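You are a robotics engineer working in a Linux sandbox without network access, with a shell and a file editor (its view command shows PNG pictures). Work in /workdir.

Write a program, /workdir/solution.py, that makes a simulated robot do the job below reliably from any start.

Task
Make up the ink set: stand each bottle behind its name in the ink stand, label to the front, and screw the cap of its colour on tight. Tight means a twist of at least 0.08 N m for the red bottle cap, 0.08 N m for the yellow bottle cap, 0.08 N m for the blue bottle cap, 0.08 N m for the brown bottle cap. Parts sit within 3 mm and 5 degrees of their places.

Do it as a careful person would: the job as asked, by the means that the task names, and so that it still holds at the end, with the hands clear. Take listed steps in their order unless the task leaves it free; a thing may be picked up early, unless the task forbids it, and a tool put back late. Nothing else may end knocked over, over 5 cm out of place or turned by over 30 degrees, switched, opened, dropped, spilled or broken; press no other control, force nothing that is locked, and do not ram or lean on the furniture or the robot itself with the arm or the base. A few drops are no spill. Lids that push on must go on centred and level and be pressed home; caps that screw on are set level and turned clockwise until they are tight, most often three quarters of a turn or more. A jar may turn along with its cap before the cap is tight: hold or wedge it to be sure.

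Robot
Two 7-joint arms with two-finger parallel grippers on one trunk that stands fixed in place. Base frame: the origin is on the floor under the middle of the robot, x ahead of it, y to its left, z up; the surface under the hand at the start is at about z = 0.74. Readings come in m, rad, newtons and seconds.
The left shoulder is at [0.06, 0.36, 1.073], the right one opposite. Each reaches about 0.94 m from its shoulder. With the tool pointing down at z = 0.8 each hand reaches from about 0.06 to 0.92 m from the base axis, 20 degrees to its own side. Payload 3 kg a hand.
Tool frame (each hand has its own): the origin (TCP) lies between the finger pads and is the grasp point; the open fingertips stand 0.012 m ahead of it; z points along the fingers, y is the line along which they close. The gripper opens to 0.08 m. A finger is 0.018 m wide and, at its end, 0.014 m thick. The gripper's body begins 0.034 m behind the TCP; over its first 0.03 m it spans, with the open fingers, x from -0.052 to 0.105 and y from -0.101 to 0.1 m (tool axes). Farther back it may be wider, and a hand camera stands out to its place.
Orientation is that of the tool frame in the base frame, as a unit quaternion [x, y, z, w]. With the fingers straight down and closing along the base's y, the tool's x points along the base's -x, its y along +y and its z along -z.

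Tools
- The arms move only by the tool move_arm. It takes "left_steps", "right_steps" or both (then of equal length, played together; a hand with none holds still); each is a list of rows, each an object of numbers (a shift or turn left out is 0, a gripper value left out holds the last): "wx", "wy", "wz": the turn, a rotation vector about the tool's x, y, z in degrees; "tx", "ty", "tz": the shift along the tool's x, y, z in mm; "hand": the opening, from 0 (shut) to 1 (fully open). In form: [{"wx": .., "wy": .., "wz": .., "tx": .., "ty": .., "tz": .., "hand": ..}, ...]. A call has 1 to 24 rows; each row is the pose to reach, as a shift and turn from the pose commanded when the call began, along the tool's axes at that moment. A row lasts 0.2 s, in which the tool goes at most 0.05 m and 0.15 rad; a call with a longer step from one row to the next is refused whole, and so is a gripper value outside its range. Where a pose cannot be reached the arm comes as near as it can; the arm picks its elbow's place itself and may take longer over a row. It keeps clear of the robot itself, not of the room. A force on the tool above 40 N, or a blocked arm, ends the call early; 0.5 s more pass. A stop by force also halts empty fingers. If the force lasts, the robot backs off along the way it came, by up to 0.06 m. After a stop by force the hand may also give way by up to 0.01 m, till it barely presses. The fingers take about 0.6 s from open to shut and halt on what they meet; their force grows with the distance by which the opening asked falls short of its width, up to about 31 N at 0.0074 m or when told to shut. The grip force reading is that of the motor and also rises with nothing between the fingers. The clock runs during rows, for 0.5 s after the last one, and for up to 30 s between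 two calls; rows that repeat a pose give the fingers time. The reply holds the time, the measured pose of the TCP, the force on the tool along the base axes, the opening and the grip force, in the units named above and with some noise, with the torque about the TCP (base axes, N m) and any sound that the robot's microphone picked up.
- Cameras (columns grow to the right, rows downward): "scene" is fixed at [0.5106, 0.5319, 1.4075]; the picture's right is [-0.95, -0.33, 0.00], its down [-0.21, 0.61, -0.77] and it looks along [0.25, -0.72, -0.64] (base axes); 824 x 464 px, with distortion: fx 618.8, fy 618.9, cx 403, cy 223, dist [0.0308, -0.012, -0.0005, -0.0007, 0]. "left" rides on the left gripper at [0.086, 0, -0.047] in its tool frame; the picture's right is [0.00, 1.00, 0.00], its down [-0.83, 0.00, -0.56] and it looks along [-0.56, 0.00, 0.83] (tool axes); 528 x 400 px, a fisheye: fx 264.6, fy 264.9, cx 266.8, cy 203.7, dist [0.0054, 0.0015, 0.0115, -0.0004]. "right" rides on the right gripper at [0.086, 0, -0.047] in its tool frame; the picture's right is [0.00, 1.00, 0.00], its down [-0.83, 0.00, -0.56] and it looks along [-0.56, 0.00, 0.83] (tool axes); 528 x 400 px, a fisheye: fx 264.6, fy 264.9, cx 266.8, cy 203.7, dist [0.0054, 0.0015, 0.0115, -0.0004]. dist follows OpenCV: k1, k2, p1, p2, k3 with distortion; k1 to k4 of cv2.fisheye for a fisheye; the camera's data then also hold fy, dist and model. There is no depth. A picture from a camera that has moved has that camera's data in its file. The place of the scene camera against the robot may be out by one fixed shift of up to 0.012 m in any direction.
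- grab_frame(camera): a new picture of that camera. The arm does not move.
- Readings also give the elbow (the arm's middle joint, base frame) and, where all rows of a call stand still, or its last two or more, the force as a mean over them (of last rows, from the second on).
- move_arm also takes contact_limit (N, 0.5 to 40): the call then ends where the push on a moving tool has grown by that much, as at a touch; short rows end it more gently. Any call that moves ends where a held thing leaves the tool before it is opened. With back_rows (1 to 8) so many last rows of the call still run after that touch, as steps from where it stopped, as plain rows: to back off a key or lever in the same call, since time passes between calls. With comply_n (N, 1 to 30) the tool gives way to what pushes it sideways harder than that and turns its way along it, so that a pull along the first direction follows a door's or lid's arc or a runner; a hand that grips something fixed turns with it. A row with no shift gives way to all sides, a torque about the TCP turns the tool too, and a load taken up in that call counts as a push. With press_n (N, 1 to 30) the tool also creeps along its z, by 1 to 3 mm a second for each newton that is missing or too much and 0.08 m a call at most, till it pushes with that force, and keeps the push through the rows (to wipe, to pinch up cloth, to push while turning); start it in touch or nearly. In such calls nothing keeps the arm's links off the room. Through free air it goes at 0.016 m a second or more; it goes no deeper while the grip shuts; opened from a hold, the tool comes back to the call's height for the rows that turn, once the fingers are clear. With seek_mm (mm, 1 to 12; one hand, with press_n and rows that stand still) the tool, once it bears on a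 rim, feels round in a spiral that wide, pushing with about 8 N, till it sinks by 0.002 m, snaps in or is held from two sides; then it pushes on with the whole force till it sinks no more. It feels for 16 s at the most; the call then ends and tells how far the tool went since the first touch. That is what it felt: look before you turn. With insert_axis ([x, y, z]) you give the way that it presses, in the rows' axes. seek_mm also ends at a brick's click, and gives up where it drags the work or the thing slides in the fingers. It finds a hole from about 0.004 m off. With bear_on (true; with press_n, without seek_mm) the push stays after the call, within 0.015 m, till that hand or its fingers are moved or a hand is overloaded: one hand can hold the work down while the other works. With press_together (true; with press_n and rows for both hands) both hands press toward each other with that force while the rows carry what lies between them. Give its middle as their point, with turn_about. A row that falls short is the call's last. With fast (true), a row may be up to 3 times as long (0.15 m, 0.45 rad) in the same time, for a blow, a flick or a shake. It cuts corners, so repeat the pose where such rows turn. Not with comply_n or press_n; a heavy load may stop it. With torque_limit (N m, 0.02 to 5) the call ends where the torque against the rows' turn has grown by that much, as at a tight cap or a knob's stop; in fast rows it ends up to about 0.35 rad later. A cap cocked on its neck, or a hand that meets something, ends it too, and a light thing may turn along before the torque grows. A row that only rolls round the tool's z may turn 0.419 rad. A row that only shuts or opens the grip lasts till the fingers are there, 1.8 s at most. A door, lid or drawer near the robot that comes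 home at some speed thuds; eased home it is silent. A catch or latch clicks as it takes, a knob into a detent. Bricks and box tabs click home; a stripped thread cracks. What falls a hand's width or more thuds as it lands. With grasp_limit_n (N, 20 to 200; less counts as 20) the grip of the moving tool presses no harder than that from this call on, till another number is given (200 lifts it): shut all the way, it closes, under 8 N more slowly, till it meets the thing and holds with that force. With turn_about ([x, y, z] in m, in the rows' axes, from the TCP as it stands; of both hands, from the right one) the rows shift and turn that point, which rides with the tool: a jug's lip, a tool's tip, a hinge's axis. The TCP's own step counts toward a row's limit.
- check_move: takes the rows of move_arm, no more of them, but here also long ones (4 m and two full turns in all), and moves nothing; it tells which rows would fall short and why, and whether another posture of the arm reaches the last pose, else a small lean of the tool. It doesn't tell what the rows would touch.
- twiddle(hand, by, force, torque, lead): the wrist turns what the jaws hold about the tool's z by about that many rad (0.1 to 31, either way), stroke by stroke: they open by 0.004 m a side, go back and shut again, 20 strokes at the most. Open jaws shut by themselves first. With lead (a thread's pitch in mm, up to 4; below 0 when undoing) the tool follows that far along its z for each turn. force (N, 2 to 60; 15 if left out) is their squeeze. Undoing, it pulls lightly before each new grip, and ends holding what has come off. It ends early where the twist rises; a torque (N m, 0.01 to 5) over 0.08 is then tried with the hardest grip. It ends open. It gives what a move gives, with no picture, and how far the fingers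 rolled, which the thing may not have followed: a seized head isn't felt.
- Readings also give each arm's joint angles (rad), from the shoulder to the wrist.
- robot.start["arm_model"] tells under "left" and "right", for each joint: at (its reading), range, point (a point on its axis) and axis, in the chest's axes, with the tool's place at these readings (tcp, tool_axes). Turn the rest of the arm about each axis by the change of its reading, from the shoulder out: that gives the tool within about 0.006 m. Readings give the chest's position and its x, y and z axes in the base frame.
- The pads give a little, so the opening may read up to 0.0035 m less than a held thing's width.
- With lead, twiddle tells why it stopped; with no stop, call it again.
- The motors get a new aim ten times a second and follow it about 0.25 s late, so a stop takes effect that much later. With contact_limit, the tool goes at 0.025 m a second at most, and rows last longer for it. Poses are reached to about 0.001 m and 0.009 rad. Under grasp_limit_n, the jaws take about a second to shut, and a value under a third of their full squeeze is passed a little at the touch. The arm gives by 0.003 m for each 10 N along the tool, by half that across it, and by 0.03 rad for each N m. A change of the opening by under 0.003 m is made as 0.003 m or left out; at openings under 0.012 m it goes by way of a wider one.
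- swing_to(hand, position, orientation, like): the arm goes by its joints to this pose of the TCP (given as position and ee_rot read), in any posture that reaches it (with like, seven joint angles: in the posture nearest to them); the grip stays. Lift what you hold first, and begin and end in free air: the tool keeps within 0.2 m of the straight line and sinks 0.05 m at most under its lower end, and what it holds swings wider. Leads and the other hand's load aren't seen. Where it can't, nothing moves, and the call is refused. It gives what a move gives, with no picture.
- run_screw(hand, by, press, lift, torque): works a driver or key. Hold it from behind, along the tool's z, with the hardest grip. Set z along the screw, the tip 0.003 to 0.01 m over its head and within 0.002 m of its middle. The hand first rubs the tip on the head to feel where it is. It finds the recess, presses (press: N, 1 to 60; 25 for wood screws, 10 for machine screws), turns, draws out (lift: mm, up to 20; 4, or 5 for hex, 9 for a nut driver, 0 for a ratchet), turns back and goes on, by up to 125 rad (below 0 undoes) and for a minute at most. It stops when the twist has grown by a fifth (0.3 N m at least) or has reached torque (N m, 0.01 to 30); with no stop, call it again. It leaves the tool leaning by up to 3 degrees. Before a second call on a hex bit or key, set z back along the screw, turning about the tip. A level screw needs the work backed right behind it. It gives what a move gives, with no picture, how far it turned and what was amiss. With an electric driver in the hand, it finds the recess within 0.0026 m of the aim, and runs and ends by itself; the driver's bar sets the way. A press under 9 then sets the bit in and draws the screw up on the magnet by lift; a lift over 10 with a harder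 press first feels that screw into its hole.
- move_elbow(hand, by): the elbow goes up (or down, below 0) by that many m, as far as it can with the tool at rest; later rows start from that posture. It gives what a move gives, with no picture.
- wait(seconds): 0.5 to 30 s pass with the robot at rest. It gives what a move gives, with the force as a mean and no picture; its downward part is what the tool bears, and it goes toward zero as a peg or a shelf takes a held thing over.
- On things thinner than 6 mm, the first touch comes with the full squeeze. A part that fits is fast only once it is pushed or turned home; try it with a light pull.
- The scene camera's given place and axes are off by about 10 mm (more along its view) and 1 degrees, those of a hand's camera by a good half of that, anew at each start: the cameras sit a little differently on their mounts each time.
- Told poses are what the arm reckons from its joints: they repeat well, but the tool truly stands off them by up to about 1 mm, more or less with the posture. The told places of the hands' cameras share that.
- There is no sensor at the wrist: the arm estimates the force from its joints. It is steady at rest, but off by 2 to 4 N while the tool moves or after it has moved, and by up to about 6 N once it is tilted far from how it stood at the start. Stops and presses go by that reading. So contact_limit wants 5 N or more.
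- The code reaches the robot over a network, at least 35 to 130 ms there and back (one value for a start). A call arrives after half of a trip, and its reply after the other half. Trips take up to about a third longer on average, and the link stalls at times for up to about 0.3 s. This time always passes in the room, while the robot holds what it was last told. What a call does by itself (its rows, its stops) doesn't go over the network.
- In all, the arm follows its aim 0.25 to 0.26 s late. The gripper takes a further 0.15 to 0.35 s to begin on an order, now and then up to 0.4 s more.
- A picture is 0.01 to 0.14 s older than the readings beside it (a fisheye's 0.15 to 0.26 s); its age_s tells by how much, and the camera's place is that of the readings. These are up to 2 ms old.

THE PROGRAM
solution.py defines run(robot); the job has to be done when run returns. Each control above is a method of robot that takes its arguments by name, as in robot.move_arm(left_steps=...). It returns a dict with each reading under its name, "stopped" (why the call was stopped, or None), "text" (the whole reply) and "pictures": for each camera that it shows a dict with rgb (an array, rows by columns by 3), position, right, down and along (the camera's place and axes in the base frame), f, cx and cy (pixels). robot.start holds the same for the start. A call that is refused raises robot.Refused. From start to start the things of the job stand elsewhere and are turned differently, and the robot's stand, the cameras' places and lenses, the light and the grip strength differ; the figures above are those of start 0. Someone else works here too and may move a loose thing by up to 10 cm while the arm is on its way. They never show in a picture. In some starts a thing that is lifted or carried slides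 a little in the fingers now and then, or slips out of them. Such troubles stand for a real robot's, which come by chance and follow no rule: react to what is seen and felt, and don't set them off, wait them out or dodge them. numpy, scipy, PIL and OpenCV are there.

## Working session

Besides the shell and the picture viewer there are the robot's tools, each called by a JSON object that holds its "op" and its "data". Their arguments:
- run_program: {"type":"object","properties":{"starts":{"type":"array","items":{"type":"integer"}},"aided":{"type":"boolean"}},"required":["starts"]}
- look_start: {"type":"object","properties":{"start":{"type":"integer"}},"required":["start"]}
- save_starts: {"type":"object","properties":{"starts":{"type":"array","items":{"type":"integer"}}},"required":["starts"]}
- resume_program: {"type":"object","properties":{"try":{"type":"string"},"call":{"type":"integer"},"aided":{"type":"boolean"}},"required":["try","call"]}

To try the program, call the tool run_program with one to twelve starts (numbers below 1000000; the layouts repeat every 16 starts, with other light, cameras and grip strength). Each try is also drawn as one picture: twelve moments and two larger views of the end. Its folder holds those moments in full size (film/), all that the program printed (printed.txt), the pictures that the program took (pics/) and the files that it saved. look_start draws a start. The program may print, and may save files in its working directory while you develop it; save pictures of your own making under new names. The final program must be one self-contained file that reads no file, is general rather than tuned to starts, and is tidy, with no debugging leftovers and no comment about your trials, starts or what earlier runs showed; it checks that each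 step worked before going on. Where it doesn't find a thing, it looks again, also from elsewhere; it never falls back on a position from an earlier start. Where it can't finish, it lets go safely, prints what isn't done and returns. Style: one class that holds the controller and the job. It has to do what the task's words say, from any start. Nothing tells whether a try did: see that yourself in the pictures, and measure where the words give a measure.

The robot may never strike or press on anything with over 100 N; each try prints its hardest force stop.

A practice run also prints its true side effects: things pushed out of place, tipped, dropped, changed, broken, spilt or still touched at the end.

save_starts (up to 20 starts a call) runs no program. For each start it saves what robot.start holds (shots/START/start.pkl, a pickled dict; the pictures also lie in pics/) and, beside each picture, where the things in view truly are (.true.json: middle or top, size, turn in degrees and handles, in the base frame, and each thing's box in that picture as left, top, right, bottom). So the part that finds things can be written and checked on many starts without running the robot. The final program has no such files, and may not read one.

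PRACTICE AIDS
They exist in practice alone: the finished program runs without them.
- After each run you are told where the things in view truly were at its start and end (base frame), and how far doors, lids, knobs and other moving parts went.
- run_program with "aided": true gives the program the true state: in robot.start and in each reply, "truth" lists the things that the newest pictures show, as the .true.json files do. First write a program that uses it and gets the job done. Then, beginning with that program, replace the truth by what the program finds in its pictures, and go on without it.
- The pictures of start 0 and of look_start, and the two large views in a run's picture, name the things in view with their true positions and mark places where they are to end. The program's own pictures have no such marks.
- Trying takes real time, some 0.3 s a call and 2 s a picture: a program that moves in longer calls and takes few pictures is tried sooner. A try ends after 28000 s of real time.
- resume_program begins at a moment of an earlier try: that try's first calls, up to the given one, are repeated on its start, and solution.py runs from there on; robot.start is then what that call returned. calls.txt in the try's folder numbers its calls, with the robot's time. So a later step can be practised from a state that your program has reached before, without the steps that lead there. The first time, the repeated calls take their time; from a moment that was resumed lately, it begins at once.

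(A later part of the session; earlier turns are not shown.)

```bash
cd /workdir && cat src/d_job.py src/e_run.py
```

```text
    # ---------------------------------------------------------------- finding the way about

    @staticmethod
    def viewpoint(arm, point, height, turn=0):
        """A pose as nearly over a point as the arm reaches, turned from the arm's direction."""
        reach = (point - SHOULDERS[arm])[:2]
        place = SHOULDERS[arm][:2] + unit(reach) * min(np.linalg.norm(reach), 0.78)
        return np.array([*place, height, bearing(reach) + turn, 0, 0])

    def find_stand(self):
        """Look over the bench with both hands till the stand is seen; gives the pictures."""
        views, best = [], 0
        for x, y, height in ((0.58, 0.18, 1.0), (0.66, 0.16, 0.98), (0.54, 0.3, 1.05)):
            for arm, side in ARMS.items():
                self.move(arm, np.array([x, side * y, height, -10 * side, 15, 0]))
                views.append(self.look(arm))
                self.park(arm)
                score, stand = self.search_stand(views[-1])
                if score > max(best, 0.55):
                    best, self.stand = score, stand
            if best:
                return views
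        raise RuntimeError("the ink stand is not to be seen")

    def calibrate(self, arm):
        """Find how a hand's camera sits on its mount from several pictures of the stand."""
        for height in (0.905, 0.93):
            front = self.on_stand((-0.04, 0, 0))
            poses = [self.viewpoint(arm, front, height, turn) for turn in (-55, 0, 55)]
            leant = poses[1] * (1, 1, 1, 0.5, 1, 1) + (0, 0, -0.02, 0, 18, 0)
            leant[:3] += turn_z(poses[1][3]) @ (0.03, 0, 0)
            views, pads = [], []
            for pose, opening in zip((*poses, leant), (0.08, 0.02, 0.08, 0.04)):
                self.grip(arm, opening)
                self.move(arm, pose)
                views.append(self.look(arm))
                pad = placed(PAD_EDGES, (0, self.opening(arm) / 2, 0), np.eye(3))
                pads.append(placed(np.vstack([pad, pad * (1, -1, 1)]), *self.tool(arm)))
            self.park(arm)
            if self.fit_mount(views, pads):
                return views
        raise RuntimeError(f"the {arm} camera does not make out the stand")

    def get_bearings(self):
        """Measure the stand, the cameras and the leaflet, and note the bottles and caps."""
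        for arm in reversed(ARMS):
            self.park(arm)
        overviews = self.find_stand()
        close_views = self.calibrate("right") + self.calibrate("left")
        for view in overviews + close_views:
            self.balance(view)
        self.read_tags(close_views)
        self.locate_leaflet(overviews)
        for view in overviews + close_views:
            self.note(view)

    def look_from(self, arm, pose):
        """Note what shows from a pose, if the hand gets there."""
        if self.travel(arm, pose):
            self.note(self.look(arm))

    def search(self, things):
        """Look from more and more places till the things have been found."""
        for height, turn in ((0.93, 0), (0.89, 70), (0.89, -70)):
            spots = self.on_stand(lattice((-0.14, -0.02), (0.24, 0.08, -0.08, -0.24), 0))
            spots = list(spots.reshape(-1, 3))
            while spots and any(thing.foot is None for thing in things):
                hand = min(self.pose.values(), key=lambda pose: pose[2])
                spot = spots.pop(np.argmin(np.linalg.norm(spots - hand[:3], axis=1)))
                arm = "left" if spot[1] > 0 else "right"
                self.look_from(arm, self.viewpoint(arm, spot, height, turn))

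    def find_label(self, bottle):
        """Take the camera round a bottle till its label shows."""
        for turn in (90, 0, -90, -180, -135, -45, 45):
            if bottle.foot is None or bottle.heading is not None:
                return
            arm = "left" if bottle.foot[1] > -0.05 else "right"
            self.look_from(arm, self.viewpoint(arm, bottle.foot, 0.865, turn * ARMS[arm]))

    # ---------------------------------------------------------------- picking and placing

    def pick(self, plan):
        """Come down on a thing, looking again on the way, and grip it; tells whether it is held."""
        arm, thing, pose = plan.arm, plan.thing, plan.pick.copy()
        opening = GRIPS[thing.kind].opening
        self.grip(arm, opening)
        if not self.travel(arm, raised(pose, 0.06)):
            return False
        self.note(self.look(arm))
        for height in (0.026, 0):
            if thing.foot is None or np.linalg.norm((thing.foot - pose[:3])[:2]) > 0.008:
                return False
            pose[:2] = thing.foot[:2]
            clear = self.possible(arm, pose[None], self.hand_boxes(opening),
                                  self.obstacles(without=[thing], spare=0.001))[0]
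            if not (clear and self.move(arm, raised(pose, height), contact_limit=TOUCH)):
                return False
            if height:
                fit = self.measure(self.look(arm), thing, thing.foot, turn_z(thing.heading or 0),
                                   (0.003, 0.003, 0, 0, 0, 4))
                thing.foot, thing.heading = (fit.foot, fit.heading) if fit else (None, None)
        self.grip(arm, 0)
        if self.holds(arm, thing) and self.take_measure(arm, thing):
            return True
        self.grip(arm, opening)
        thing.foot = thing.heading = None
        return False

    def take_measure(self, arm, thing):
        """Record how a thing that still stands on the bench sits in the closed hand."""
        view = self.look(arm)
        place, axes = self.tool(arm)
        centred = thing.foot - axes[:, 1] * ((thing.foot - place) @ axes[:, 1])
        upright = self.measure(view, thing, centred, turn_z(thing.heading or 0),
                               (0.0015, 0.0003, 0.001, 0, 0, 3))
        free = upright and self.measure(view, thing, upright.foot, upright.axes, IN_HAND_SPREAD)
        if not free:
            return False
        thing.stage = "held"
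        thing.foot = np.append(upright.foot[:2], thing.foot[2])
        self.held = SimpleNamespace(
            arm=arm, thing=thing, foot=(thing.foot - place) @ axes, axes=axes.T @ upright.axes,
            seen_foot=(free.foot - place) @ axes, seen_axes=axes.T @ free.axes, share=free.share)
        return True

    def check_load(self, view):
        """Follow the held thing if it has slid in the fingers; tells whether it was made out."""
        held = self.held
        place, axes = self.tool(held.arm)
        fit = self.measure(view, held.thing, place + axes @ held.seen_foot, axes @ held.seen_axes,
                           IN_HAND_SPREAD)
        if not fit or fit.share < 0.75 * held.share:
            guesses = []
            for tilt, x, z in product((0, -7, 7, -14, 14), (0, -0.003, 0.003), (0, 0.003, 0.006)):
                turned = axes @ Rotation.from_euler("y", tilt, degrees=True).as_matrix()
                guesses.append((place + turned @ (held.seen_foot + (x, 0, z)),
                                turned @ held.seen_axes))
            best = self.measure_best(view, held.thing, guesses, IN_HAND_SPREAD)
            if not fit or best.count > 1.25 * fit.count:
                fit = best
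        if not fit:
            return False
        foot, turned = (fit.foot - place) @ axes, axes.T @ fit.axes
        change = turned @ held.seen_axes.T
        noise = GRIPS[held.thing.kind].noise
        if (np.linalg.norm(foot - held.seen_foot) > 0.0007 * noise
                or Rotation.from_matrix(change).magnitude() > np.radians(noise)):
            held.foot, held.axes = held.foot + foot - held.seen_foot, change @ held.axes
            held.seen_foot, held.seen_axes = foot, turned
        return True

    def pose_for(self, pose, foot, heading):
        """The pose near the given one in which the load stands upright on `foot`."""
        pose = pose.copy()
        for _ in range(2):
            axes = orientation(pose) @ self.held.axes
            pose[4] += np.degrees(np.arcsin(axes[:, 2] @ turn_z(pose[3])[:, 0]))
            if self.held.thing.kind == "bottle":
                pose[3] += wrap(heading - bearing(axes[:, 0]))
        pose[:3] = foot - orientation(pose) @ self.held.foot
        return pose

    @staticmethod
    def lose(thing):
        """Note that a thing is not where it was thought to be and has to be looked for."""
        thing.stage, thing.foot, thing.heading = "loose", None, None

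    def still_held(self):
        if self.held and not self.holds(self.held.arm, self.held.thing):
            self.lose(self.held.thing)
            self.held = None
        return self.held is not None

    def release(self, stage, opening):
        arm, thing = self.held.arm, self.held.thing
        thing.foot, axes = self.load_frame()
        thing.stage, thing.seen_from = stage, np.inf
        thing.heading = bearing(axes[:, 0]) if thing.kind == "bottle" else None
        if stage == "loose":
            thing.foot[2] = BENCH
        self.grip(arm, opening)
        self.held = None
        self.move(arm, raised(self.pose[arm], 0.03), step=0.015)

    def lower(self, pose, beyond=0.001):
        """Gently lower the load till it is borne; gives how far it stays above the pose."""
        arm = self.held.arm
        self.move(arm, raised(pose, -beyond), step=0.0015, rest=0, contact_limit=TOUCH)
        return self.tool(arm)[0][2] - pose[2]

    def put_down(self, pose, foot, heading):
        """Stand the load on the bench."""
        arm = self.held.arm
        if not self.travel(arm, raised(self.pose_for(pose, foot, heading), 0.012)):
            return
        self.check_load(self.look(arm))
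        pose = self.pose_for(pose, foot, heading)
        self.move(arm, raised(pose, 0.012))
        if self.still_held():
            self.lower(pose)
        if self.still_held():
            self.release("loose", GRIPS[self.held.thing.kind].opening)

    def line_up(self, plan, height, hover, nudge):
        """Measure load and stand, and hold the load over its pocket; gives the pose for `height`."""
        view = self.look(plan.arm)
        if not (self.still_held() and self.check_load(view)):
            return None
        self.refit_stand(view)
        foot = self.pocket(plan.thing.colour, height) + turn_z(plan.put[3]) @ nudge
        pose = self.pose_for(plan.put, foot, self.stand[3])
        if not self.possible(plan.arm, pose[None], self.hand_boxes(self.opening(plan.arm)),
                             self.around_home(plan.thing))[0]:
            return None
        self.settle(plan.arm, raised(pose, hover))
        return pose if self.still_held() else None

    def seat_bottle(self, plan):
        """Lower the held bottle into its pocket, easing it in where it catches."""
        arm, hover = plan.arm, STAND_TOP - POCKET_FLOOR + 0.005
        above = raised(self.pose_for(plan.put, plan.target.foot, plan.target.heading), hover + 0.004)
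        if not self.travel(arm, above):
            return
        for nudge in NUDGES:
            pose = self.line_up(plan, POCKET_FLOOR, hover, nudge)
            if pose is None:
                return
            left = self.lower(pose)
            for _ in range(2):
                if not self.still_held() or not 0.002 < left < hover - 0.006:
                    break
                self.move(arm, *raised(pose, left) + EASING, step=0.003, rest=0)
                left = self.lower(pose)
            if not self.still_held():
                return
            if left <= 0.002:
                self.release("placed", STROKE_OPENING)
                self.check_bottle(self.look(arm), plan.thing)
                return
            self.move(arm, raised(pose, hover + 0.002), step=0.01)

    def check_bottle(self, view, bottle):
        """See that a bottle stands right down in its pocket with its label to the front."""
        foot = self.pocket(bottle.colour, POCKET_FLOOR)
        bottle.heading = self.stand[3]
        fit = self.measure(view, bottle, foot, turn_z(bottle.heading),
                           (0.001, 0.001, 0.003, 0, 0, 2))
        if fit and np.linalg.norm(fit.foot - foot) < 0.003:
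            bottle.foot = foot
            return True
        self.lose(bottle)
        return False

    def set_cap(self, plan):
        """Set the held cap level on its bottle's neck and start it on the thread."""
        arm, hover = plan.arm, 0.012
        above = raised(self.pose_for(plan.put, plan.target.foot, 0), hover + 0.006)
        if not self.travel(arm, above):
            return
        for nudge in NUDGES:
            pose = self.line_up(plan, CAP_RESTING, hover, nudge)
            if pose is None:
                return
            left = self.lower(pose, beyond=0.003)
            if not self.still_held():
                return
            if left < -0.002:
                self.lose(self.things["bottle", plan.thing.colour])
                return
            if left < 0.0035:
                # The thread may have taken, and lifting the cap now would lift the bottle.
                turned = raised(pose, left - THREAD_PITCH / 12) - (0, 0, 0, 30, 0, 0)
                clear = self.possible(arm, between([pose, turned], 0.01, 5),
                                      self.hand_boxes(STROKE_OPENING), self.around_home(plan.thing))
                self.move(arm, turned if clear.all() else raised(pose, left), rest=0)
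                self.release("placed", STROKE_OPENING)
                return
            self.move(arm, raised(pose, hover + 0.004), step=0.01)

    def transfer(self, plan):
        """Carry out a plan; what can't be delivered is stood back where it came from."""
        arm, thing = plan.arm, plan.thing
        thing.tries += 1
        if not self.pick(plan):
            self.move(arm, raised(self.pose[arm], 0.04))
            if thing.foot is None:
                self.note(self.look(arm))
            return
        self.move(arm, raised(self.pose[arm], 0.012), step=0.006, rest=0)
        if self.still_held():
            if not plan.target.fixed:
                self.put_down(plan.put, plan.target.foot, plan.target.heading)
            elif thing.kind == "bottle":
                self.seat_bottle(plan)
            else:
                self.set_cap(plan)
        if self.still_held():
            self.put_down(plan.pick, plan.source.foot, plan.source.heading)
        if self.still_held():
            raise RuntimeError(f"no way to put the {thing.colour} {thing.kind} down")

    # ---------------------------------------------------------------- screwing

    def cap_lift(self, arm, cap):
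        """How far a cap on its bottle is from being screwed home; None if it isn't there."""
        view = self.look(arm)
        self.refit_stand(view)
        guesses = [(self.pocket(cap.colour, CAP_HOME + lift), np.eye(3))
                   for lift in np.arange(0, 0.009, 0.002)]
        fit = self.measure_best(view, cap, guesses, (0.0007, 0.0007, 0.0015, 0, 0, 0))
        if fit is None:
            return None
        cap.foot = self.pocket(cap.colour, fit.foot[2])
        return fit.foot[2] - CAP_HOME

    def stroke(self, arm, cap, start, end, force):
        """Grip a cap, turn it and let go; gives the twist that it bore, or None if it is gone.

        The twist is the amount by which the torque on the hand drops as the fingers open.
        """
        self.move(arm, start, rest=0)
        self.grip(arm, 0, force)
        gripped = self.holds(arm, cap)
        if gripped:
            self.move(arm, end, rest=0)
        torque = self.robot.wait(seconds=0.5)[f"{arm}_wrist_torque"][2]
        self.grip(arm, STROKE_OPENING)
        return torque - self.state[f"{arm}_wrist_torque"][2] if gripped else None

    def tighten(self, arm, cap, start, end, lift):
        """Turn a cap through its lift and on till it bears the twist; tells whether it does."""
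        sweep = start[3] - end[3]
        short = end + (start - end) * min(20 / sweep, 1)
        needed = 360 * lift / THREAD_PITCH + 60
        for turned in np.arange(sweep, max(needed, 0) + 600, sweep):
            force = 20 if turned < needed + 360 else 200
            twists = [self.stroke(arm, cap, start, end, force)]
            if twists[0] is None:
                return False
            if turned >= needed:
                twists += [self.stroke(arm, cap, short, end, force) or 0 for _ in range(2)]
                if np.median(twists) > TIGHT:
                    return True
        return False

    def screw(self, cap):
        """Turn a cap stroke by stroke till it is felt to be tight and seen to be down."""
        cap.tries += 1
        arm, start, end = self.plan_strokes(cap)
        self.grip(arm, STROKE_OPENING)
        if not self.travel(arm, raised(start, 0.03)):
            return
        lift = self.cap_lift(arm, cap)
        if lift is None:
            self.lose(cap)
            return
        start[:2] = end[:2] = cap.foot[:2]
        self.settle(arm, raised(start, 0.025))
        tight = (self.move(arm, start, contact_limit=TOUCH)
                 and self.tighten(arm, cap, start, end, lift))
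        self.move(arm, raised(self.pose[arm], 0.03), step=0.015)
        lift = self.cap_lift(arm, cap)
        if tight and lift is not None and lift < 0.002:
            cap.stage = "tight"

    # ---------------------------------------------------------------- the job

    def pending(self, kind, stage):
        return [thing for thing in self.things.values()
                if (thing.kind, thing.stage) == (kind, stage) and thing.tries < TRIES
                and (kind == "bottle" or self.things["bottle", thing.colour].stage == "placed")]

    def advance(self):
        """Take the next step: bottles first, then cap after cap. Tells whether there was one."""
        bottles = self.pending("bottle", "loose")
        if not bottles and self.pending("cap", "placed"):
            self.screw(self.pending("cap", "placed")[0])
            return True
        things = bottles or self.pending("cap", "loose")
        if not things:
            return False
        self.search(things)
        for bottle in bottles:
            self.find_label(bottle)
        known = [thing for thing in things
                 if thing.foot is not None and (thing.kind == "cap" or thing.heading is not None)]
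        plan = self.plan(known) if known else None
        if plan:
            self.transfer(plan)
        else:
            for thing in things:
                thing.foot = thing.heading = None
                thing.tries += 3
        return True

    def let_go(self):
        """Stand a load down where it is and take both hands away."""
        if self.held:
            arm = self.held.arm
            self.lower(raised(self.pose[arm], BENCH - self.load_frame()[0][2]))
            self.release("loose", GRIPS[self.held.thing.kind].opening)
        for arm in sorted(ARMS, key=lambda arm: self.pose[arm][2]):
            self.park(arm)

    def run(self):
        try:
            self.get_bearings()
            while self.advance():
                pass
        except (RuntimeError, self.robot.Refused) as error:
            print(f"Stopped: {error}")
        self.let_go()
        goals = {"bottle": ("placed", "in its pocket"), "cap": ("tight", "screwed on tight")}
        undone = [f"the {thing.colour} {thing.kind} is not {goals[thing.kind][1]}"
                  for thing in self.things.values() if thing.stage != goals[thing.kind][0]]
        print("Not done: " + "; ".join(undone) if undone else "The ink set is made up.")


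def run(robot):
    InkSetJob(robot).run()
```

```bash
cd /workdir && cat build.sh dev/devtail.py dev/ed.py dev/sum.sh dev/replay.py; ls runs dev
```

```text
#!/bin/bash
cd /workdir
cat src/a_head.py src/b_see.py src/c_move.py src/d_job.py > dev/inkv.py
if [ "$1" = final ]; then cat dev/inkv.py src/e_run.py > solution.py; else cat dev/inkv.py dev/devtail.py > solution.py; [ -n "$1" ] && echo "$1" >> solution.py; fi
python -c "import solution"


import pickle, time, traceback
np.set_printoptions(precision=1, suppress=True, linewidth=220)
def _f(v):
    if isinstance(v, SimpleNamespace):
        if hasattr(v, 'pick'): return f"plan({v.thing.colour} {v.thing.kind} {v.arm} {'home' if v.target.fixed else 'spot'} {_f(v.pick)} -> {_f(v.put)})"
        if hasattr(v, 'kind'): return f"{v.colour} {v.kind}"
        if hasattr(v, 'share'): return f"fit({v.foot*1000} h{v.heading or 0:.1f} tilt{np.degrees(v.axes[:2,2])} n{v.count} {v.share:.2f})"
        if hasattr(v, 'rgb'): return f"view{v.index}"
        return 'ns'
    if isinstance(v, np.ndarray):
        if v.shape == (6,): return str(v * [1000, 1000, 1000, 1, 1, 1])
        if v.shape == (3,): return str(v * 1000)
        return 'arr'
    if isinstance(v, (float, np.floating)): return f"{v:.4f}"
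    if isinstance(v, (list, tuple)): return '(' + ','.join(_f(a) for a in v) + ')'
    return str(v)
class Dev(InkSetJob):
    depth = 0
    def __init__(self, robot):
        super().__init__(robot); self.log = []
    def say(self, *a): print(f"{self.state['t']:6.1f}", ' ' * self.depth, *a)
    def look(self, arm):
        robot = self.robot; job = self
        class Tap:
            def grab_frame(s, camera):
                o = robot.grab_frame(camera=camera)
                snap = pickle.dumps({k: v for k, v in job.__dict__.items() if k not in ('robot', 'log', 'state')})
                job.log.append((arm, dict(o), dict({k: v for k, v in job.state.items() if k != 'pictures'}, snap=snap))); return o
        self.robot = Tap()
        try: view = super().look(arm)
        finally: self.robot = robot
        view.index = len(self.log) - 1
        return view
    def move(self, arm, *goals, **kw):
        ok = super().move(arm, *goals, **kw)
        o = self.state
        extra = [l[:120] for l in o['text'].split('\n') if not l.startswith(('t:', 'left', 'right', 'chest', 'stopped'))]
        if not ok or extra or 'torque_limit' in kw:
            p, R = self.tool(arm)
            self.say('MOVE', arm, ok, _f(goals[-1]), 'err', (p - goals[-1][:3]) * 1000, Rotation.from_matrix(R @ orientation(goals[-1]).T).as_rotvec(degrees=True), 'F', o[arm + '_ft_force'], 'Tz', o[arm + '_wrist_torque'][2], 'op', o[arm + '_opening'], (o['stopped'] or '')[:70], extra or '')
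        return ok
    def note(self, view):
        before = {k: (t.foot, t.heading) for k, t in self.things.items()}
        super().note(view)
        for k, t in self.things.items():
            f, h = before[k]
            if (f is None) != (t.foot is None) or (f is not None and np.linalg.norm(f - t.foot) > 0.006) or (h is None) != (t.heading is None):
                self.say('NOTE', _f(view), _f(t), _f(f), '->', _f(t.foot), _f(t.heading))
    def check_load(self, view):
        f, R = self.held.foot, self.held.axes
        ok = super().check_load(view)
        now = self.true_in_hand(self.held.thing, view.arm)
        if now is not None and self.gripped is not None:
            d = self.tool(view.arm)[1] @ (now[0] - self.gripped[0]) * 1000
            if np.linalg.norm(d) > 1.8 or now[1] > 2: self.say('TRUE SLIDE', _f(self.held.thing), _f(view), d, 'tilt', now[1])
        if not ok or f is not self.held.foot:
            A = self.tool(view.arm)[1]
            self.say('SLID' if ok else 'LOAD NOT SEEN', _f(view), A @ (self.held.foot - f) * 1000, Rotation.from_matrix(A @ self.held.axes @ R.T @ A.T).as_rotvec(degrees=True))
        return ok
    def true_in_hand(self, thing, arm):
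        name = thing.colour if thing.kind == 'cap' else dict(red='madder', yellow='weld', blue='woad', brown='walnut')[thing.colour]
        T = [t for t in self.log[-1][1].get('truth', []) if t['name'].startswith(name)]
        p, R = self.tool(arm)
        return ((np.array(T[0]['centre']) - p) @ R, T[0]['tilt']) if T else None
    def take_measure(self, arm, thing):
        r = super().take_measure(arm, thing); self.gripped = self.true_in_hand(thing, arm); return r
    def still_held(self):
        h = self.held; ok = super().still_held()
        if h and not ok: self.say('DROPPED', _f(h.thing), _f(self.pose[h.arm]), self.opening(h.arm))
        return ok
    def refit_stand(self, view):
        s = self.stand; super().refit_stand(view); self.say('stand', _f(view), (self.stand - s) * [1000, 1000, 1000, 1] if s is not self.stand else 'NO FIT')
    def route(self, arm, goal):
        w = super().route(arm, goal)
        if w is None: self.say('NO ROUTE', arm, _f(self.pose[arm]), _f(goal))
        return w
    def measure(self, view, thing, *a, **k):
        r = super().measure(view, thing, *a, **k)
        if not self.quiet: self.say('measure', _f(view), _f(thing), _f(r))
        return r
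    quiet = False
    def measure_best(self, view, thing, *a, **k):
        self.quiet = True; r = super().measure_best(view, thing, *a, **k); self.quiet = False
        self.say('measure_best', _f(view), _f(thing), _f(r)); return r
    def stroke(self, *a):
        r = super().stroke(*a); self.twists = getattr(self, 'twists', []) + [r and round(r, 2)]; return r
    def tighten0(self, *a):
        self.twists = []; r = InkSetJob.tighten(self, *a); self.say('TWISTS', self.twists); return r
    def line_up(self, plan, *a, **k):
        r = super().line_up(plan, *a, **k)
        if r is not None and 'truth' in self.robot.start:
            T = {t['name']: t for t in self.robot.grab_frame(camera=plan.arm)['truth']}
            self.T = {**getattr(self, 'T', {}), **T}
            st = [t for n, t in self.T.items() if n.startswith('ink stand')]
            me = [t for n, t in T.items() if n.startswith(plan.thing.colour if plan.thing.kind == 'cap' else dict(red='madder', yellow='weld', blue='woad', brown='walnut')[plan.thing.colour])]
            if st and me:
                c = np.array(st[0]['centre'])[:2] + (0, self.slots[plan.thing.colour] * POCKET_PITCH)
                self.say('TRUE OFFSET', _f(plan.thing), plan.arm, _f(r), (np.array(me[0]['centre'])[:2] - c) * 1000, me[0]['yaw'], me[0]['tilt'], 'z', me[0]['centre'][2])
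            else: self.say('TRUE ?', list(T))
        return r
def _trace(name):
    base = getattr(InkSetJob, name)
    def method(self, *a, **k):
        self.depth += 1; t = time.process_time()
        try: r = base(self, *a, **k)
        finally: self.depth -= 1
        self.say(name.upper(), *[_f(v) for v in a if not hasattr(v, 'pick')], '=', _f(r) if name not in ('calibrate', 'find_stand') else (self.stand * [1000, 1000, 1000, 1], self.mount[a[0]] * 1000 if a else ''), f"cpu {time.process_time()-t:.1f}" if name == 'plan' else '')
        return r
    setattr(Dev, name, method)
for _n in ['plan', 'pick', 'lower', 'check_bottle', 'plan_strokes', 'cap_lift', 'screw', 'calibrate', 'find_stand', 'release', 'look_from']: _trace(_n)
Dev.tighten = Dev.tighten0
INJECT = {}
class Dropper:
    """opens the fingers at a random row of a carry"""
    def __init__(self, robot):
        self.robot = robot; self.start = robot.start; self.Refused = robot.Refused; self.held = None; self.count = {'cap': 0, 'bottle': 0}
        self.rng = np.random.default_rng(int(abs(robot.start['left_position'][0] * 1e4 + robot.start['right_position'][1] * 1e7)) + INJECT.get('seed', 0))
    def __getattr__(self, n): return getattr(self.robot, n)
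    def move_arm(self, **k):
        job = self.job
        if job.held is not self.held:
            self.held = job.held; self.left = None
            if job.held and self.count[job.held.thing.kind] < INJECT.get(job.held.thing.kind, 0) and job.held.thing.tries == 1:
                self.left = self.rng.uniform(*INJECT.get('rows', (0, 1)))
        rows = job.held and k.get(job.held.arm + '_steps')
        if rows and self.left is not None and 'hand' not in rows[0] and job.carrying:
            if True:
                key = job.held.arm + '_steps'; th = job.held.thing
                n = int(self.left * job.carrying) - job.done
                job.done += len(rows)
                if n < len(rows):
                    self.left = None; self.count[th.kind] += 1; n = max(n - 1, 0)
                    k[key] = rows[:n] + [dict(r, hand=0.6) for r in rows[n:n + 4]]
                    self.robot.move_arm(**k); self.robot.wait(seconds=1.5)
                    o = dict(self.robot.move_arm(**{key: [{'hand': 0}]})); o['stopped'] = 'injected drop'
                    if 'truth' in self.start:
                        name = th.colour if th.kind == 'cap' else dict(red='madder', yellow='weld', blue='woad', brown='walnut')[th.colour]
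                        T = [t for c in ('scene', job.held.arm) for t in self.robot.grab_frame(camera=c)['truth'] if t['name'].startswith(name)]
                        job.say('INJECTED', th.colour, th.kind, 'hand', job.off_stand(np.array(o[job.held.arm + '_position'])) * 1000, [(job.off_stand(np.array(t['centre'])) * 1000, t['tilt'], t['yaw']) for t in T[:1]])
                    return o
        return self.robot.move_arm(**k)
_move = Dev.move
def _carry(self, arm, *goals, **kw):
    self.carrying = len(between([self.pose[arm], *goals], kw['step'], 8)) + 2 if self.held and len(goals) == 4 else 0; self.done = 0
    return _move(self, arm, *goals, **kw)
Dev.move = _carry
def run(robot):
    import sys, io, contextlib
    if INJECT: robot = Dropper(robot)
    job = Dev(robot)
    if INJECT: robot.job = job
    buffer = io.StringIO()
    try:
        with contextlib.redirect_stdout(buffer):
            try: job.run()
            except Exception: print(traceback.format_exc())
    finally:
        text = buffer.getvalue(); open('trace.txt', 'w').write(text)
        pickle.dump(job.log, open('log.pkl', 'wb'))
        print({w: text.count(w) for w in ['SLID ', 'TRUE SLIDE', 'DROPPED', 'NO ROUTE', 'NOT SEEN', 'PICK = False', 'LOOK_FROM', 'LOWER']}, text.strip().split('\n')[-1][:300])
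def sub(path, old, new, count=1):
    s=open(path).read(); assert s.count(old)>=1, (path, old[:70]); open(path,'w').write(s.replace(old,new,count))
def method(path, name, new):
    """replace a whole method by name"""
    import re
    s=open(path).read()
    m=re.search(r'(    @staticmethod\n)?    def '+name+r'\(.*?(?=\n    (?:def |@staticmethod|# -----)|\Z)', s, re.S)
    assert m, name
    open(path,'w').write(s[:m.start()]+new.strip('\n')+'\n'+s[m.end():] if new.strip() else s[:m.start()]+s[m.end()+1:])
#!/bin/bash
# notable events of runs
for r in "$@"; do echo "== $r"; grep -E "SLID|DROPPED|NO ROUTE|NOT SEEN|PICK = False|measure.* None|measure_best.*bottle|NO FIT|= False|Stopped|Error|LOWER.*= (0.00[2-9]|0.0[1-9]|-0.00[2-9])|PLAN .*= None|sound|thud" $r/trace.txt | cut -c1-${W:-170}; done
import sys,pickle,numpy as np; sys.path.insert(0,'dev')
from inkv import *
from PIL import Image, ImageDraw
np.set_printoptions(precision=2,suppress=True,linewidth=200)
_cache={}
def log(run):
    if run not in _cache: _cache.clear(); _cache[run]=pickle.load(open(f'runs/{run}/log.pkl','rb'))
    return _cache[run]
def at(run,i):
    arm,o,s=log(run)[i]
    j=object.__new__(InkSetJob); j.__dict__.update(pickle.loads(s['snap'])); j.state=s
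    j.robot=SimpleNamespace(grab_frame=lambda camera:o)
    return j,j.look(arm)
def overlay(j,v,edges,size=200,zoom=3,channel=None,reach=3,centre=None,screens=()):
    px=j.project(v,edges[:,0]); c=(px.mean(0) if centre is None else centre).astype(int); o=c-size//2
    im=Image.fromarray(v.rgb.astype(np.uint8)).crop((*o,*(o+size))).resize((size*zoom,)*2,Image.BICUBIC); d=ImageDraw.Draw(im)
    e,n,g=j.find_edges(v,edges,reach,channel); vis=j.visible(v,edges[:,0],screens)
    for p,q,gg,ok in zip(px,e,g,vis):
        p=(p-o+.5)*zoom; q=(q-o+.5)*zoom
        d.ellipse([*(p-1.2),*(p+1.2)],fill=(0,255,0) if ok else (0,0,255))
        if ok and gg>3.5: d.ellipse([*(q-1),*(q+1)],fill=(255,0,255))
    return im.rotate(180)
def thing_edges(j,v,kind,foot,axes,label=True):
    e=silhouette(*CYLINDERS[kind],(j.camera(v)[0]-foot)@axes,kind=='cap')
    return placed(np.vstack([e,LABEL_EDGES]) if kind=='bottle' and label else e,foot,axes)
def sheet(tiles,n=4,name='pics/m.png'):
    w,h=tiles[0].size; W=Image.new('RGB',(w*min(n,len(tiles)),h*((len(tiles)+n-1)//n)))
    for k,t in enumerate(tiles): W.paste(t,(w*(k%n),h*(k//n)))
    W.save(name)
NAME=dict(red='madder', yellow='weld', blue='woad', brown='walnut')
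def true_of(run,i,th):
    T=[x for x in log(run)[i][1].get('truth',[]) if x['name'].startswith(th.colour if th.kind=='cap' else NAME[th.colour])]
    return T[0] if T else None
def recal(run,arm):
    i0=[i for i,e in enumerate(log(run)) if e[0]==arm and i>=2][:4]
    vs=[];pads=[]
    for i in i0:
        j,v=at(run,i); vs.append(v)
        pad = placed(PAD_EDGES, (0, j.opening(arm) / 2, 0), np.eye(3))
        pads.append(placed(np.vstack([pad, pad * (1, -1, 1)]), *j.tool(arm)))
    j.fit_mount(vs,pads); return j.mount[arm]
dev:
cal_label.py
cal_pad.py
cal_pad2.py
cal_pad3.py
cal_pad4.py
cal_rim.py
cam.py
data.py
devtail.py
e1.py
e2.py
e3.py
e4.py
e5.py
e6.py
e7.py
ed.py
ev_hand.py
expbase.py
inkv.py
mos.py
mounts.pkl
r1.py
r2.py
r3.py
r4.py
r5.py
r6.py
r7.py
r8.py
replay.py
sum.sh
t1.py
t10.py
t11.py
t2.py
t3.py
t4.py
t5.py
t6.py
t7.py
t8.py
t9.py
v1.py

runs:
002_start1
003_start1
004_start1
005_start1
006_start1
007_start12
008_start12
009_start32
009_start34
009_start35
009_start36
009_start38
009_start39
009_start41
009_start44
010_start12
011_start17
012_start17
012_start18
013_start19
013_start28
014_start20
014_start21
014_start22
014_start23
015_start24
015_start25
015_start26
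015_start27
016_start48
016_start49
016_start50
016_start51
016_start52
016_start53
016_start54
016_start55
016_start56
016_start57
016_start58
016_start60
```

```bash
cd /workdir && sed -n '/def visible/,/def fit_mount/p' src/b_see.py; cat dev/t5.py dev/t8.py dev/cal_rim.py dev/t11.py
```

```text
    def visible(self, view, points, screens=()):
        """Which points are in the picture and hidden by neither the hand nor the screens."""
        pixels = self.project(view, points)
        height, width = view.rgb.shape[:2]
        seen = ((pixels > 4) & (pixels < (width - 5, height - 5))).all(-1)
        seen &= np.linalg.norm((pixels - view.centre) / view.focal, axis=-1) < 1.04
        eye = self.camera(view)[0]
        rays = (points[seen] - eye).T
        free = np.ones(rays.shape[1], bool)
        for middle, *halves in (*view.hand, *screens):
            scale = halves / np.square(halves).sum(-1, keepdims=True)
            start, run = (scale @ (eye - middle))[:, None], scale @ rays + 1e-12
            enter = (-np.sign(run) - start) / run
            leave = ((np.sign(run) - start) / run).min(0)
            free &= (enter.max(0) > np.minimum(leave, 0.995)) | (leave < 0)
        seen[seen] = free
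        return seen

    def find_edges(self, view, edges, reach, channel):
        """Search across each model edge for the picture's; gives its pixel, normal and contrast.

        With a channel (weights of red, green and blue) the inside has to be the brighter side.
        """
        points, tangents, outward = np.swapaxes(edges, 0, 1)
        pixels = self.project(view, points)
        along = unit(self.project(view, points + 1e-4 * tangents) - pixels)
        normal = along[:, ::-1] * (1, -1)
        outside = self.project(view, points + 1e-4 * outward) - pixels
        normal *= np.sign((outside * normal).sum(-1, keepdims=True))
        steps = np.arange(-reach - 1.5, reach + 1.51, 0.5)
        lines = pixels[:, None] + steps[:, None] * normal[:, None]
        profile = sum(self.sample(view.rgb, lines + side * along[:, None]) for side in (-1, 0, 1))
        fall = (profile[:, :-4] + profile[:, 1:-3] - profile[:, 3:-1] - profile[:, 4:]) / 9
        fall = np.sqrt(np.square(fall).mean(-1)) if channel is None else fall @ channel
        steps, before, here, after = steps[3:-3], fall[:, :-2], fall[:, 1:-1], fall[:, 2:]
        contrast = np.maximum(here, 0) * (here >= before) * (here > after)
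        best = np.argmax(contrast * np.exp(-0.5 * (steps / reach) ** 2), 1)
        at = np.arange(len(edges)), best
        bend = np.minimum(before[at] - 2 * here[at] + after[at], -1e-6)
        offset = steps[best] + np.clip(0.25 * (before[at] - after[at]) / bend, -0.5, 0.5)
        return pixels + offset[:, None] * normal, normal, contrast[at]

    def fit(self, views, model, guess, spread, reaches, channel=None, screens=()):
        """Adjust a model's values, each within about its spread, till its edges meet the pictures'.

        Gives the values and, for each edge point in sight, whether it found its match.
        """
        spread = np.array(spread)
        change = np.zeros(len(spread) + 1)
        for reach in reaches:
            values = guess + change[:-1] * spread
            found = []
            for view in views:
                edges = model(values, view)
                seen = self.visible(view, edges[:, 0], screens)
                found.append((view, seen, *self.find_edges(view, edges[seen], reach, channel)))

            def misses(values):
                return np.concatenate([
                    ((self.project(view, model(values, view)[seen, 0]) - pixels) * normal).sum(-1)
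                    for view, seen, pixels, normal, _ in found])

            trust = np.clip((np.concatenate([entry[-1] for entry in found]) - 2) / 6, 0, 1)
            miss = misses(values)
            # The last unknown is the amount by which blur moves all edges outward.
            slopes = np.stack([(misses(values + nudge) - miss) * 100
                               for nudge in np.diag(spread / 100)] + [0.3 + 0 * miss], 1)
            miss = miss - slopes[:, :-1] @ change[:-1]
            for _ in range(5):
                weights = trust / (1 + ((miss + slopes @ change) / (0.22 * reach)) ** 2) ** 2
                normal_matrix = slopes.T @ (slopes * weights[:, None]) + np.eye(len(change))
                change = -np.linalg.solve(normal_matrix, slopes.T @ (weights * miss))
        matched = (abs(miss + slopes @ change) < 0.5 * reaches[-1]) & (trust > 0.25)
        return guess + change[:-1] * spread, matched

    # ---------------------------------------------------------------- the stand and the leaflet

    def search_stand(self, view):
        """The best match of the stand's top, with its four pockets, in a picture."""
        x, y, _ = lattice(np.arange(-20, 21) * 0.002, np.arange(-60, 61) * 0.002, 0).T
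        holes = ((abs(x) < POCKET_WIDTH / 2)
                 & (abs(abs(abs(y) - POCKET_PITCH) - POCKET_PITCH / 2) < POCKET_WIDTH / 2))
        top = ((abs(x) < 0.03) & (abs(y) < 0.111) & ~holes).T
        template = cv2.GaussianBlur(top.astype(np.float32), (0, 0), 1)
        area = lattice(np.arange(-0.32, 0.32, 0.002), np.arange(-0.5, 0.5, 0.002), STAND_TOP)
        matches = []
        for yaw in range(-24, 25, 4):
            points = area @ turn_z(yaw).T + (0.75, 0, 0)
            rgb = self.sample(view.rgb, self.project(view, points))
            wood = np.minimum(rgb[..., 0], rgb[..., 0] - rgb[..., 2] + 90)
            scores = cv2.matchTemplate(wood, template, cv2.TM_CCOEFF_NORMED)
            row, column = np.unravel_index(scores.argmax(), scores.shape)
            matches.append((scores[row, column], np.append(points[row + 20, column + 60], yaw)))
        return max(matches, key=lambda match: match[0])

    def fit_mount(self, views, pads):
import sys,time; sys.path.insert(0,'dev')
from t4 import *
from PIL import Image, ImageDraw
np.set_printoptions(precision=2,suppress=True,linewidth=200)
tiles=[]; tot=0; lab=[0,0]; errs=[]; tv=[]
for s,L in D.items():
    j,view=setup(L)
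    for i,e in enumerate(L):
        TR={}
        def reset():
            for k,t in j.things.items():
                tr=[b for n,b in e['truth'].items() if n.startswith(NAME[k])] or [b for n,b in L[-1]['truth'].items() if n.startswith(NAME[k])]
                t.foot=np.array([*tr[0]['centre'][:2],BENCH]); t.heading=tr[0]['yaw']+90; TR[k]=(t.foot,t.heading); t.seen_from=np.inf
        reset(); v=view(e); eye=j.camera(v)[0]
        VIS={k:j.in_sight(v,k[0],t.foot,j.screens(without=[t])) and np.linalg.norm(t.foot-eye)<0.28 and j.visible(v,t.foot+lattice((-0.014, 0.014), (-0.014, 0.014), 0.008),j.screens(without=[t])).all() for k,t in j.things.items()}
        for mode in ['track','search']:
            reset()
            for t in j.things.values():
                t.heading=None
                t.foot=None if mode=='search' else t.foot+[*np.random.default_rng(i).normal(0,.001,2),0]
            t0=time.time(); j.note(v); tv.append(time.time()-t0)
            for k,t in j.things.items():
                f=t.foot; tf,th=TR[k]; d=np.linalg.norm(tf-eye); vis=VIS[k]; tot+=vis; bad=None
                if f is None and vis: bad='miss'
                elif f is not None and np.linalg.norm(f-tf)>0.003+0.012*d: bad='wrong %.0f'%(1000*np.linalg.norm(f-tf))
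                elif f is not None and d<0.2 and t.seen_from<1: errs.append(np.linalg.norm(f-tf)*1000)
                if k[0]=='bottle' and f is not None and not bad and mode=='track':
                    h=t.heading; face=abs(wrap(np.degrees(np.arctan2(*(f-eye)[1::-1]))-th))
                    if h is not None and abs(wrap(h-th))>4: bad='heading %d'%wrap(h-th)
                    if face<45 and vis:
                        lab[0]+=1; lab[1]+=h is not None
                        if h is None: bad='nolabel %d'%face
                if bad:
                    p=tf if f is None else f; sc=j.screens(without=[t])
                    fit=j.fit_thing(v,k[0],p,np.eye(3),(.003,.003,0,0,0,0),.004,sc)
                    print(len(tiles),mode,s,i,e['tag'],*k,bad,'d%.2f'%d,'n',fit.count,'sh%.2f'%fit.share,j.colour_at(v,k[0],p,sc))
                    px=j.project(v,p+(0,0,.04 if k[0]=='bottle' else .008)); im=Image.fromarray(e['pic']['rgb']).crop((int(px[0])-70,int(px[1])-70,int(px[0])+70,int(px[1])+70)).rotate(180)
                    ImageDraw.Draw(im).text((2,2),str(len(tiles)),fill=(0,255,0)); tiles.append(im)
print(tot,lab,np.percentile(errs,[50,90,100]),np.mean(tv[::2]),np.mean(tv[1::2]))
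W=Image.new('RGB',(1400,140*((len(tiles)+9)//10)))
for k,im in enumerate(tiles): W.paste(im,(140*(k%10),140*(k//10)))
W.save('pics/m.png')
import sys,glob,os; sys.path.insert(0,'dev')
from replay import *
import time
runs=sorted(os.path.basename(r) for r in glob.glob('runs/'+sys.argv[1]))
for run in runs:
  for arm,i0 in (('right',2),('left',6)):
    if log(run)[i0][0]!=arm: continue
    vs=[];pads=[]
    for i in range(i0,i0+4):
        j,v=at(run,i); vs.append(v)
        pad = placed(PAD_EDGES, (0, j.opening(arm) / 2, 0), np.eye(3))
        pads.append(placed(np.vstack([pad, pad * (1, -1, 1)]), *j.tool(arm)))
    f=j.fit; R=[]
    def spy(*a,**k):
        r=f(*a,**k); R.append(r); return r
    j.fit=spy
    ok=j.fit_mount(vs,pads)
    old=at(run,10)[0].mount[arm] if len(log(run))>10 else 0*j.mount[arm]
    d=(j.mount[arm]-old)*1000
    print(run[4:],arm[0],ok,np.round(j.stand[:2]*1e3,1),'d',np.round(d,1),'pad %.2f %.2f st %.2f'%(R[0][1][-160:].mean(),R[-1][1][-160:].mean(),R[-1][1][:-480].mean()),'shift',np.round(R[-1][0][10:].reshape(4,-1)[:,:3].mean(0)*1000,1),np.round(abs(R[-1][0][10:]).max()*1000,1))
# where does the near top rim show, relative to the model?
import sys,pickle,glob,os; sys.path.insert(0,'dev')
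from replay import *
import inkv
rows=[]
for run in sorted(os.path.basename(r) for r in glob.glob('runs/016*')):
  if run.endswith('53'): continue
  M={a:recal(run,a) for a in ARMS}
  for i,(a,o,s) in enumerate(log(run)):
    h=pickle.loads(s['snap'])['held']
    if not h or h.thing.kind!='cap': continue
    for k in (i-1,i-2):
        if pickle.loads(log(run)[k][2]['snap'])['held']: break
        j,v=at(run,k); j.mount=M; th=j.things['cap',h.thing.colour]
        if th.foot is None: continue
        f=j.measure_near(v,th,th.foot,np.eye(3),(.002,.002,.001,0,0,0))
        if not f: print(run,k,'none'); continue
        e=thing_edges(j,v,'cap',f.foot,f.axes); px,n,c=j.find_edges(v,e,3,None); r=((px-j.project(v,e[:,0]))*n).sum(-1)
        ray=j.camera(v)[0]-f.foot; T=true_of(run,k,th)
        rows.append((COLOURS.index(th.colour),np.degrees(np.arctan2(ray[2],np.hypot(*ray[:2]))),np.median(r[8:22]),np.median(r[22:36]),np.median(r[36:]),np.median(c[8:22]),np.median(c[22:36]),np.median(c[36:]),f.share,*((f.foot-T['centre']+(0,0,.008))@turn_z(j.pose[a][3])*1000)))
r=np.array(rows)
for c in range(4): print(COLOURS[c],np.median(r[r[:,0]==c],0)[2:],'min share',r[r[:,0]==c,8].min())
for lo,hi in((0,30),(30,40),(40,55),(55,90)):
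    k=(r[:,1]>lo)&(r[:,1]<hi); print(lo,k.sum(),np.median(r[k],0)[2:],np.std(r[k],0)[2:][[0,1,2,7,8,9]])
import sys,pickle,glob,os; sys.path.insert(0,'dev')
from replay import *
np.set_printoptions(precision=1)
rows=[]
for run in sorted(os.path.basename(r) for r in glob.glob('runs/016*')):
  if run.endswith('53'): continue
  M={a:recal(run,a) for a in ARMS}
  for i,(a,o,s) in enumerate(log(run)):
    h=pickle.loads(s['snap'])['held']
    if not h: continue
    j,v=at(run,i); j.mount=M; th=j.held.thing; T=true_of(run,i,th); S=[x for x in o['truth'] if x['name']=='ink stand']
    foot,ax=j.load_frame()
    if not T or not S or foot[2]<.77: continue
    tf=np.array(T['centre'])-(0,0,.035 if th.kind=='bottle' else .008); ts=np.array(S[0]['centre'])+(0,0,.014)
    F=turn_z(j.pose[a][3])
    f=j.measure(v,th,foot,ax,(.002,.0003,.002,0,0,4)); 
    if not f: continue
    out=[(foot-tf)@F,(f.foot-tf)@F]
    for sz in (.0002,.0015):
        st,m=j.fit([v],lambda values,_:placed(STAND_EDGES,values[:3],turn_z(values[3])),j.stand,(.0015,.0015,sz,.5),(6,4,3,2,2),(.7,.3,0),j.screens())
        p=st[:3]+turn_z(st[3])@(0,j.slots[th.colour]*POCKET_PITCH,0)
        out.append((p-ts-(0,j.slots[th.colour]*POCKET_PITCH,0))@F)
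    out=np.array(out)*1000; rows.append((th.kind=='cap',j.pose[a][4],*out.ravel()))
    if run.endswith('60'): print(i,a[0],th.kind,round(j.pose[a][4]),*out,f.count,m.sum())
r=np.array(rows); o=r[:,2:].reshape(-1,4,3)
for cap in (0,1):
  for lo,hi in((-5,18),(18,50)):
    k=(r[:,0]==cap)&(r[:,1]>=lo)&(r[:,1]<hi)
    print('cap',cap,lo,k.sum(),*[f"{n}: {np.mean(d[k],0)}±{np.std(d[k],0)}" for n,d in (('now',o[:,0]-o[:,2]),('now/freez',o[:,0]-o[:,3]),('fit/fix',o[:,1]-o[:,2]),('fit/freez',o[:,1]-o[:,3]))])
```

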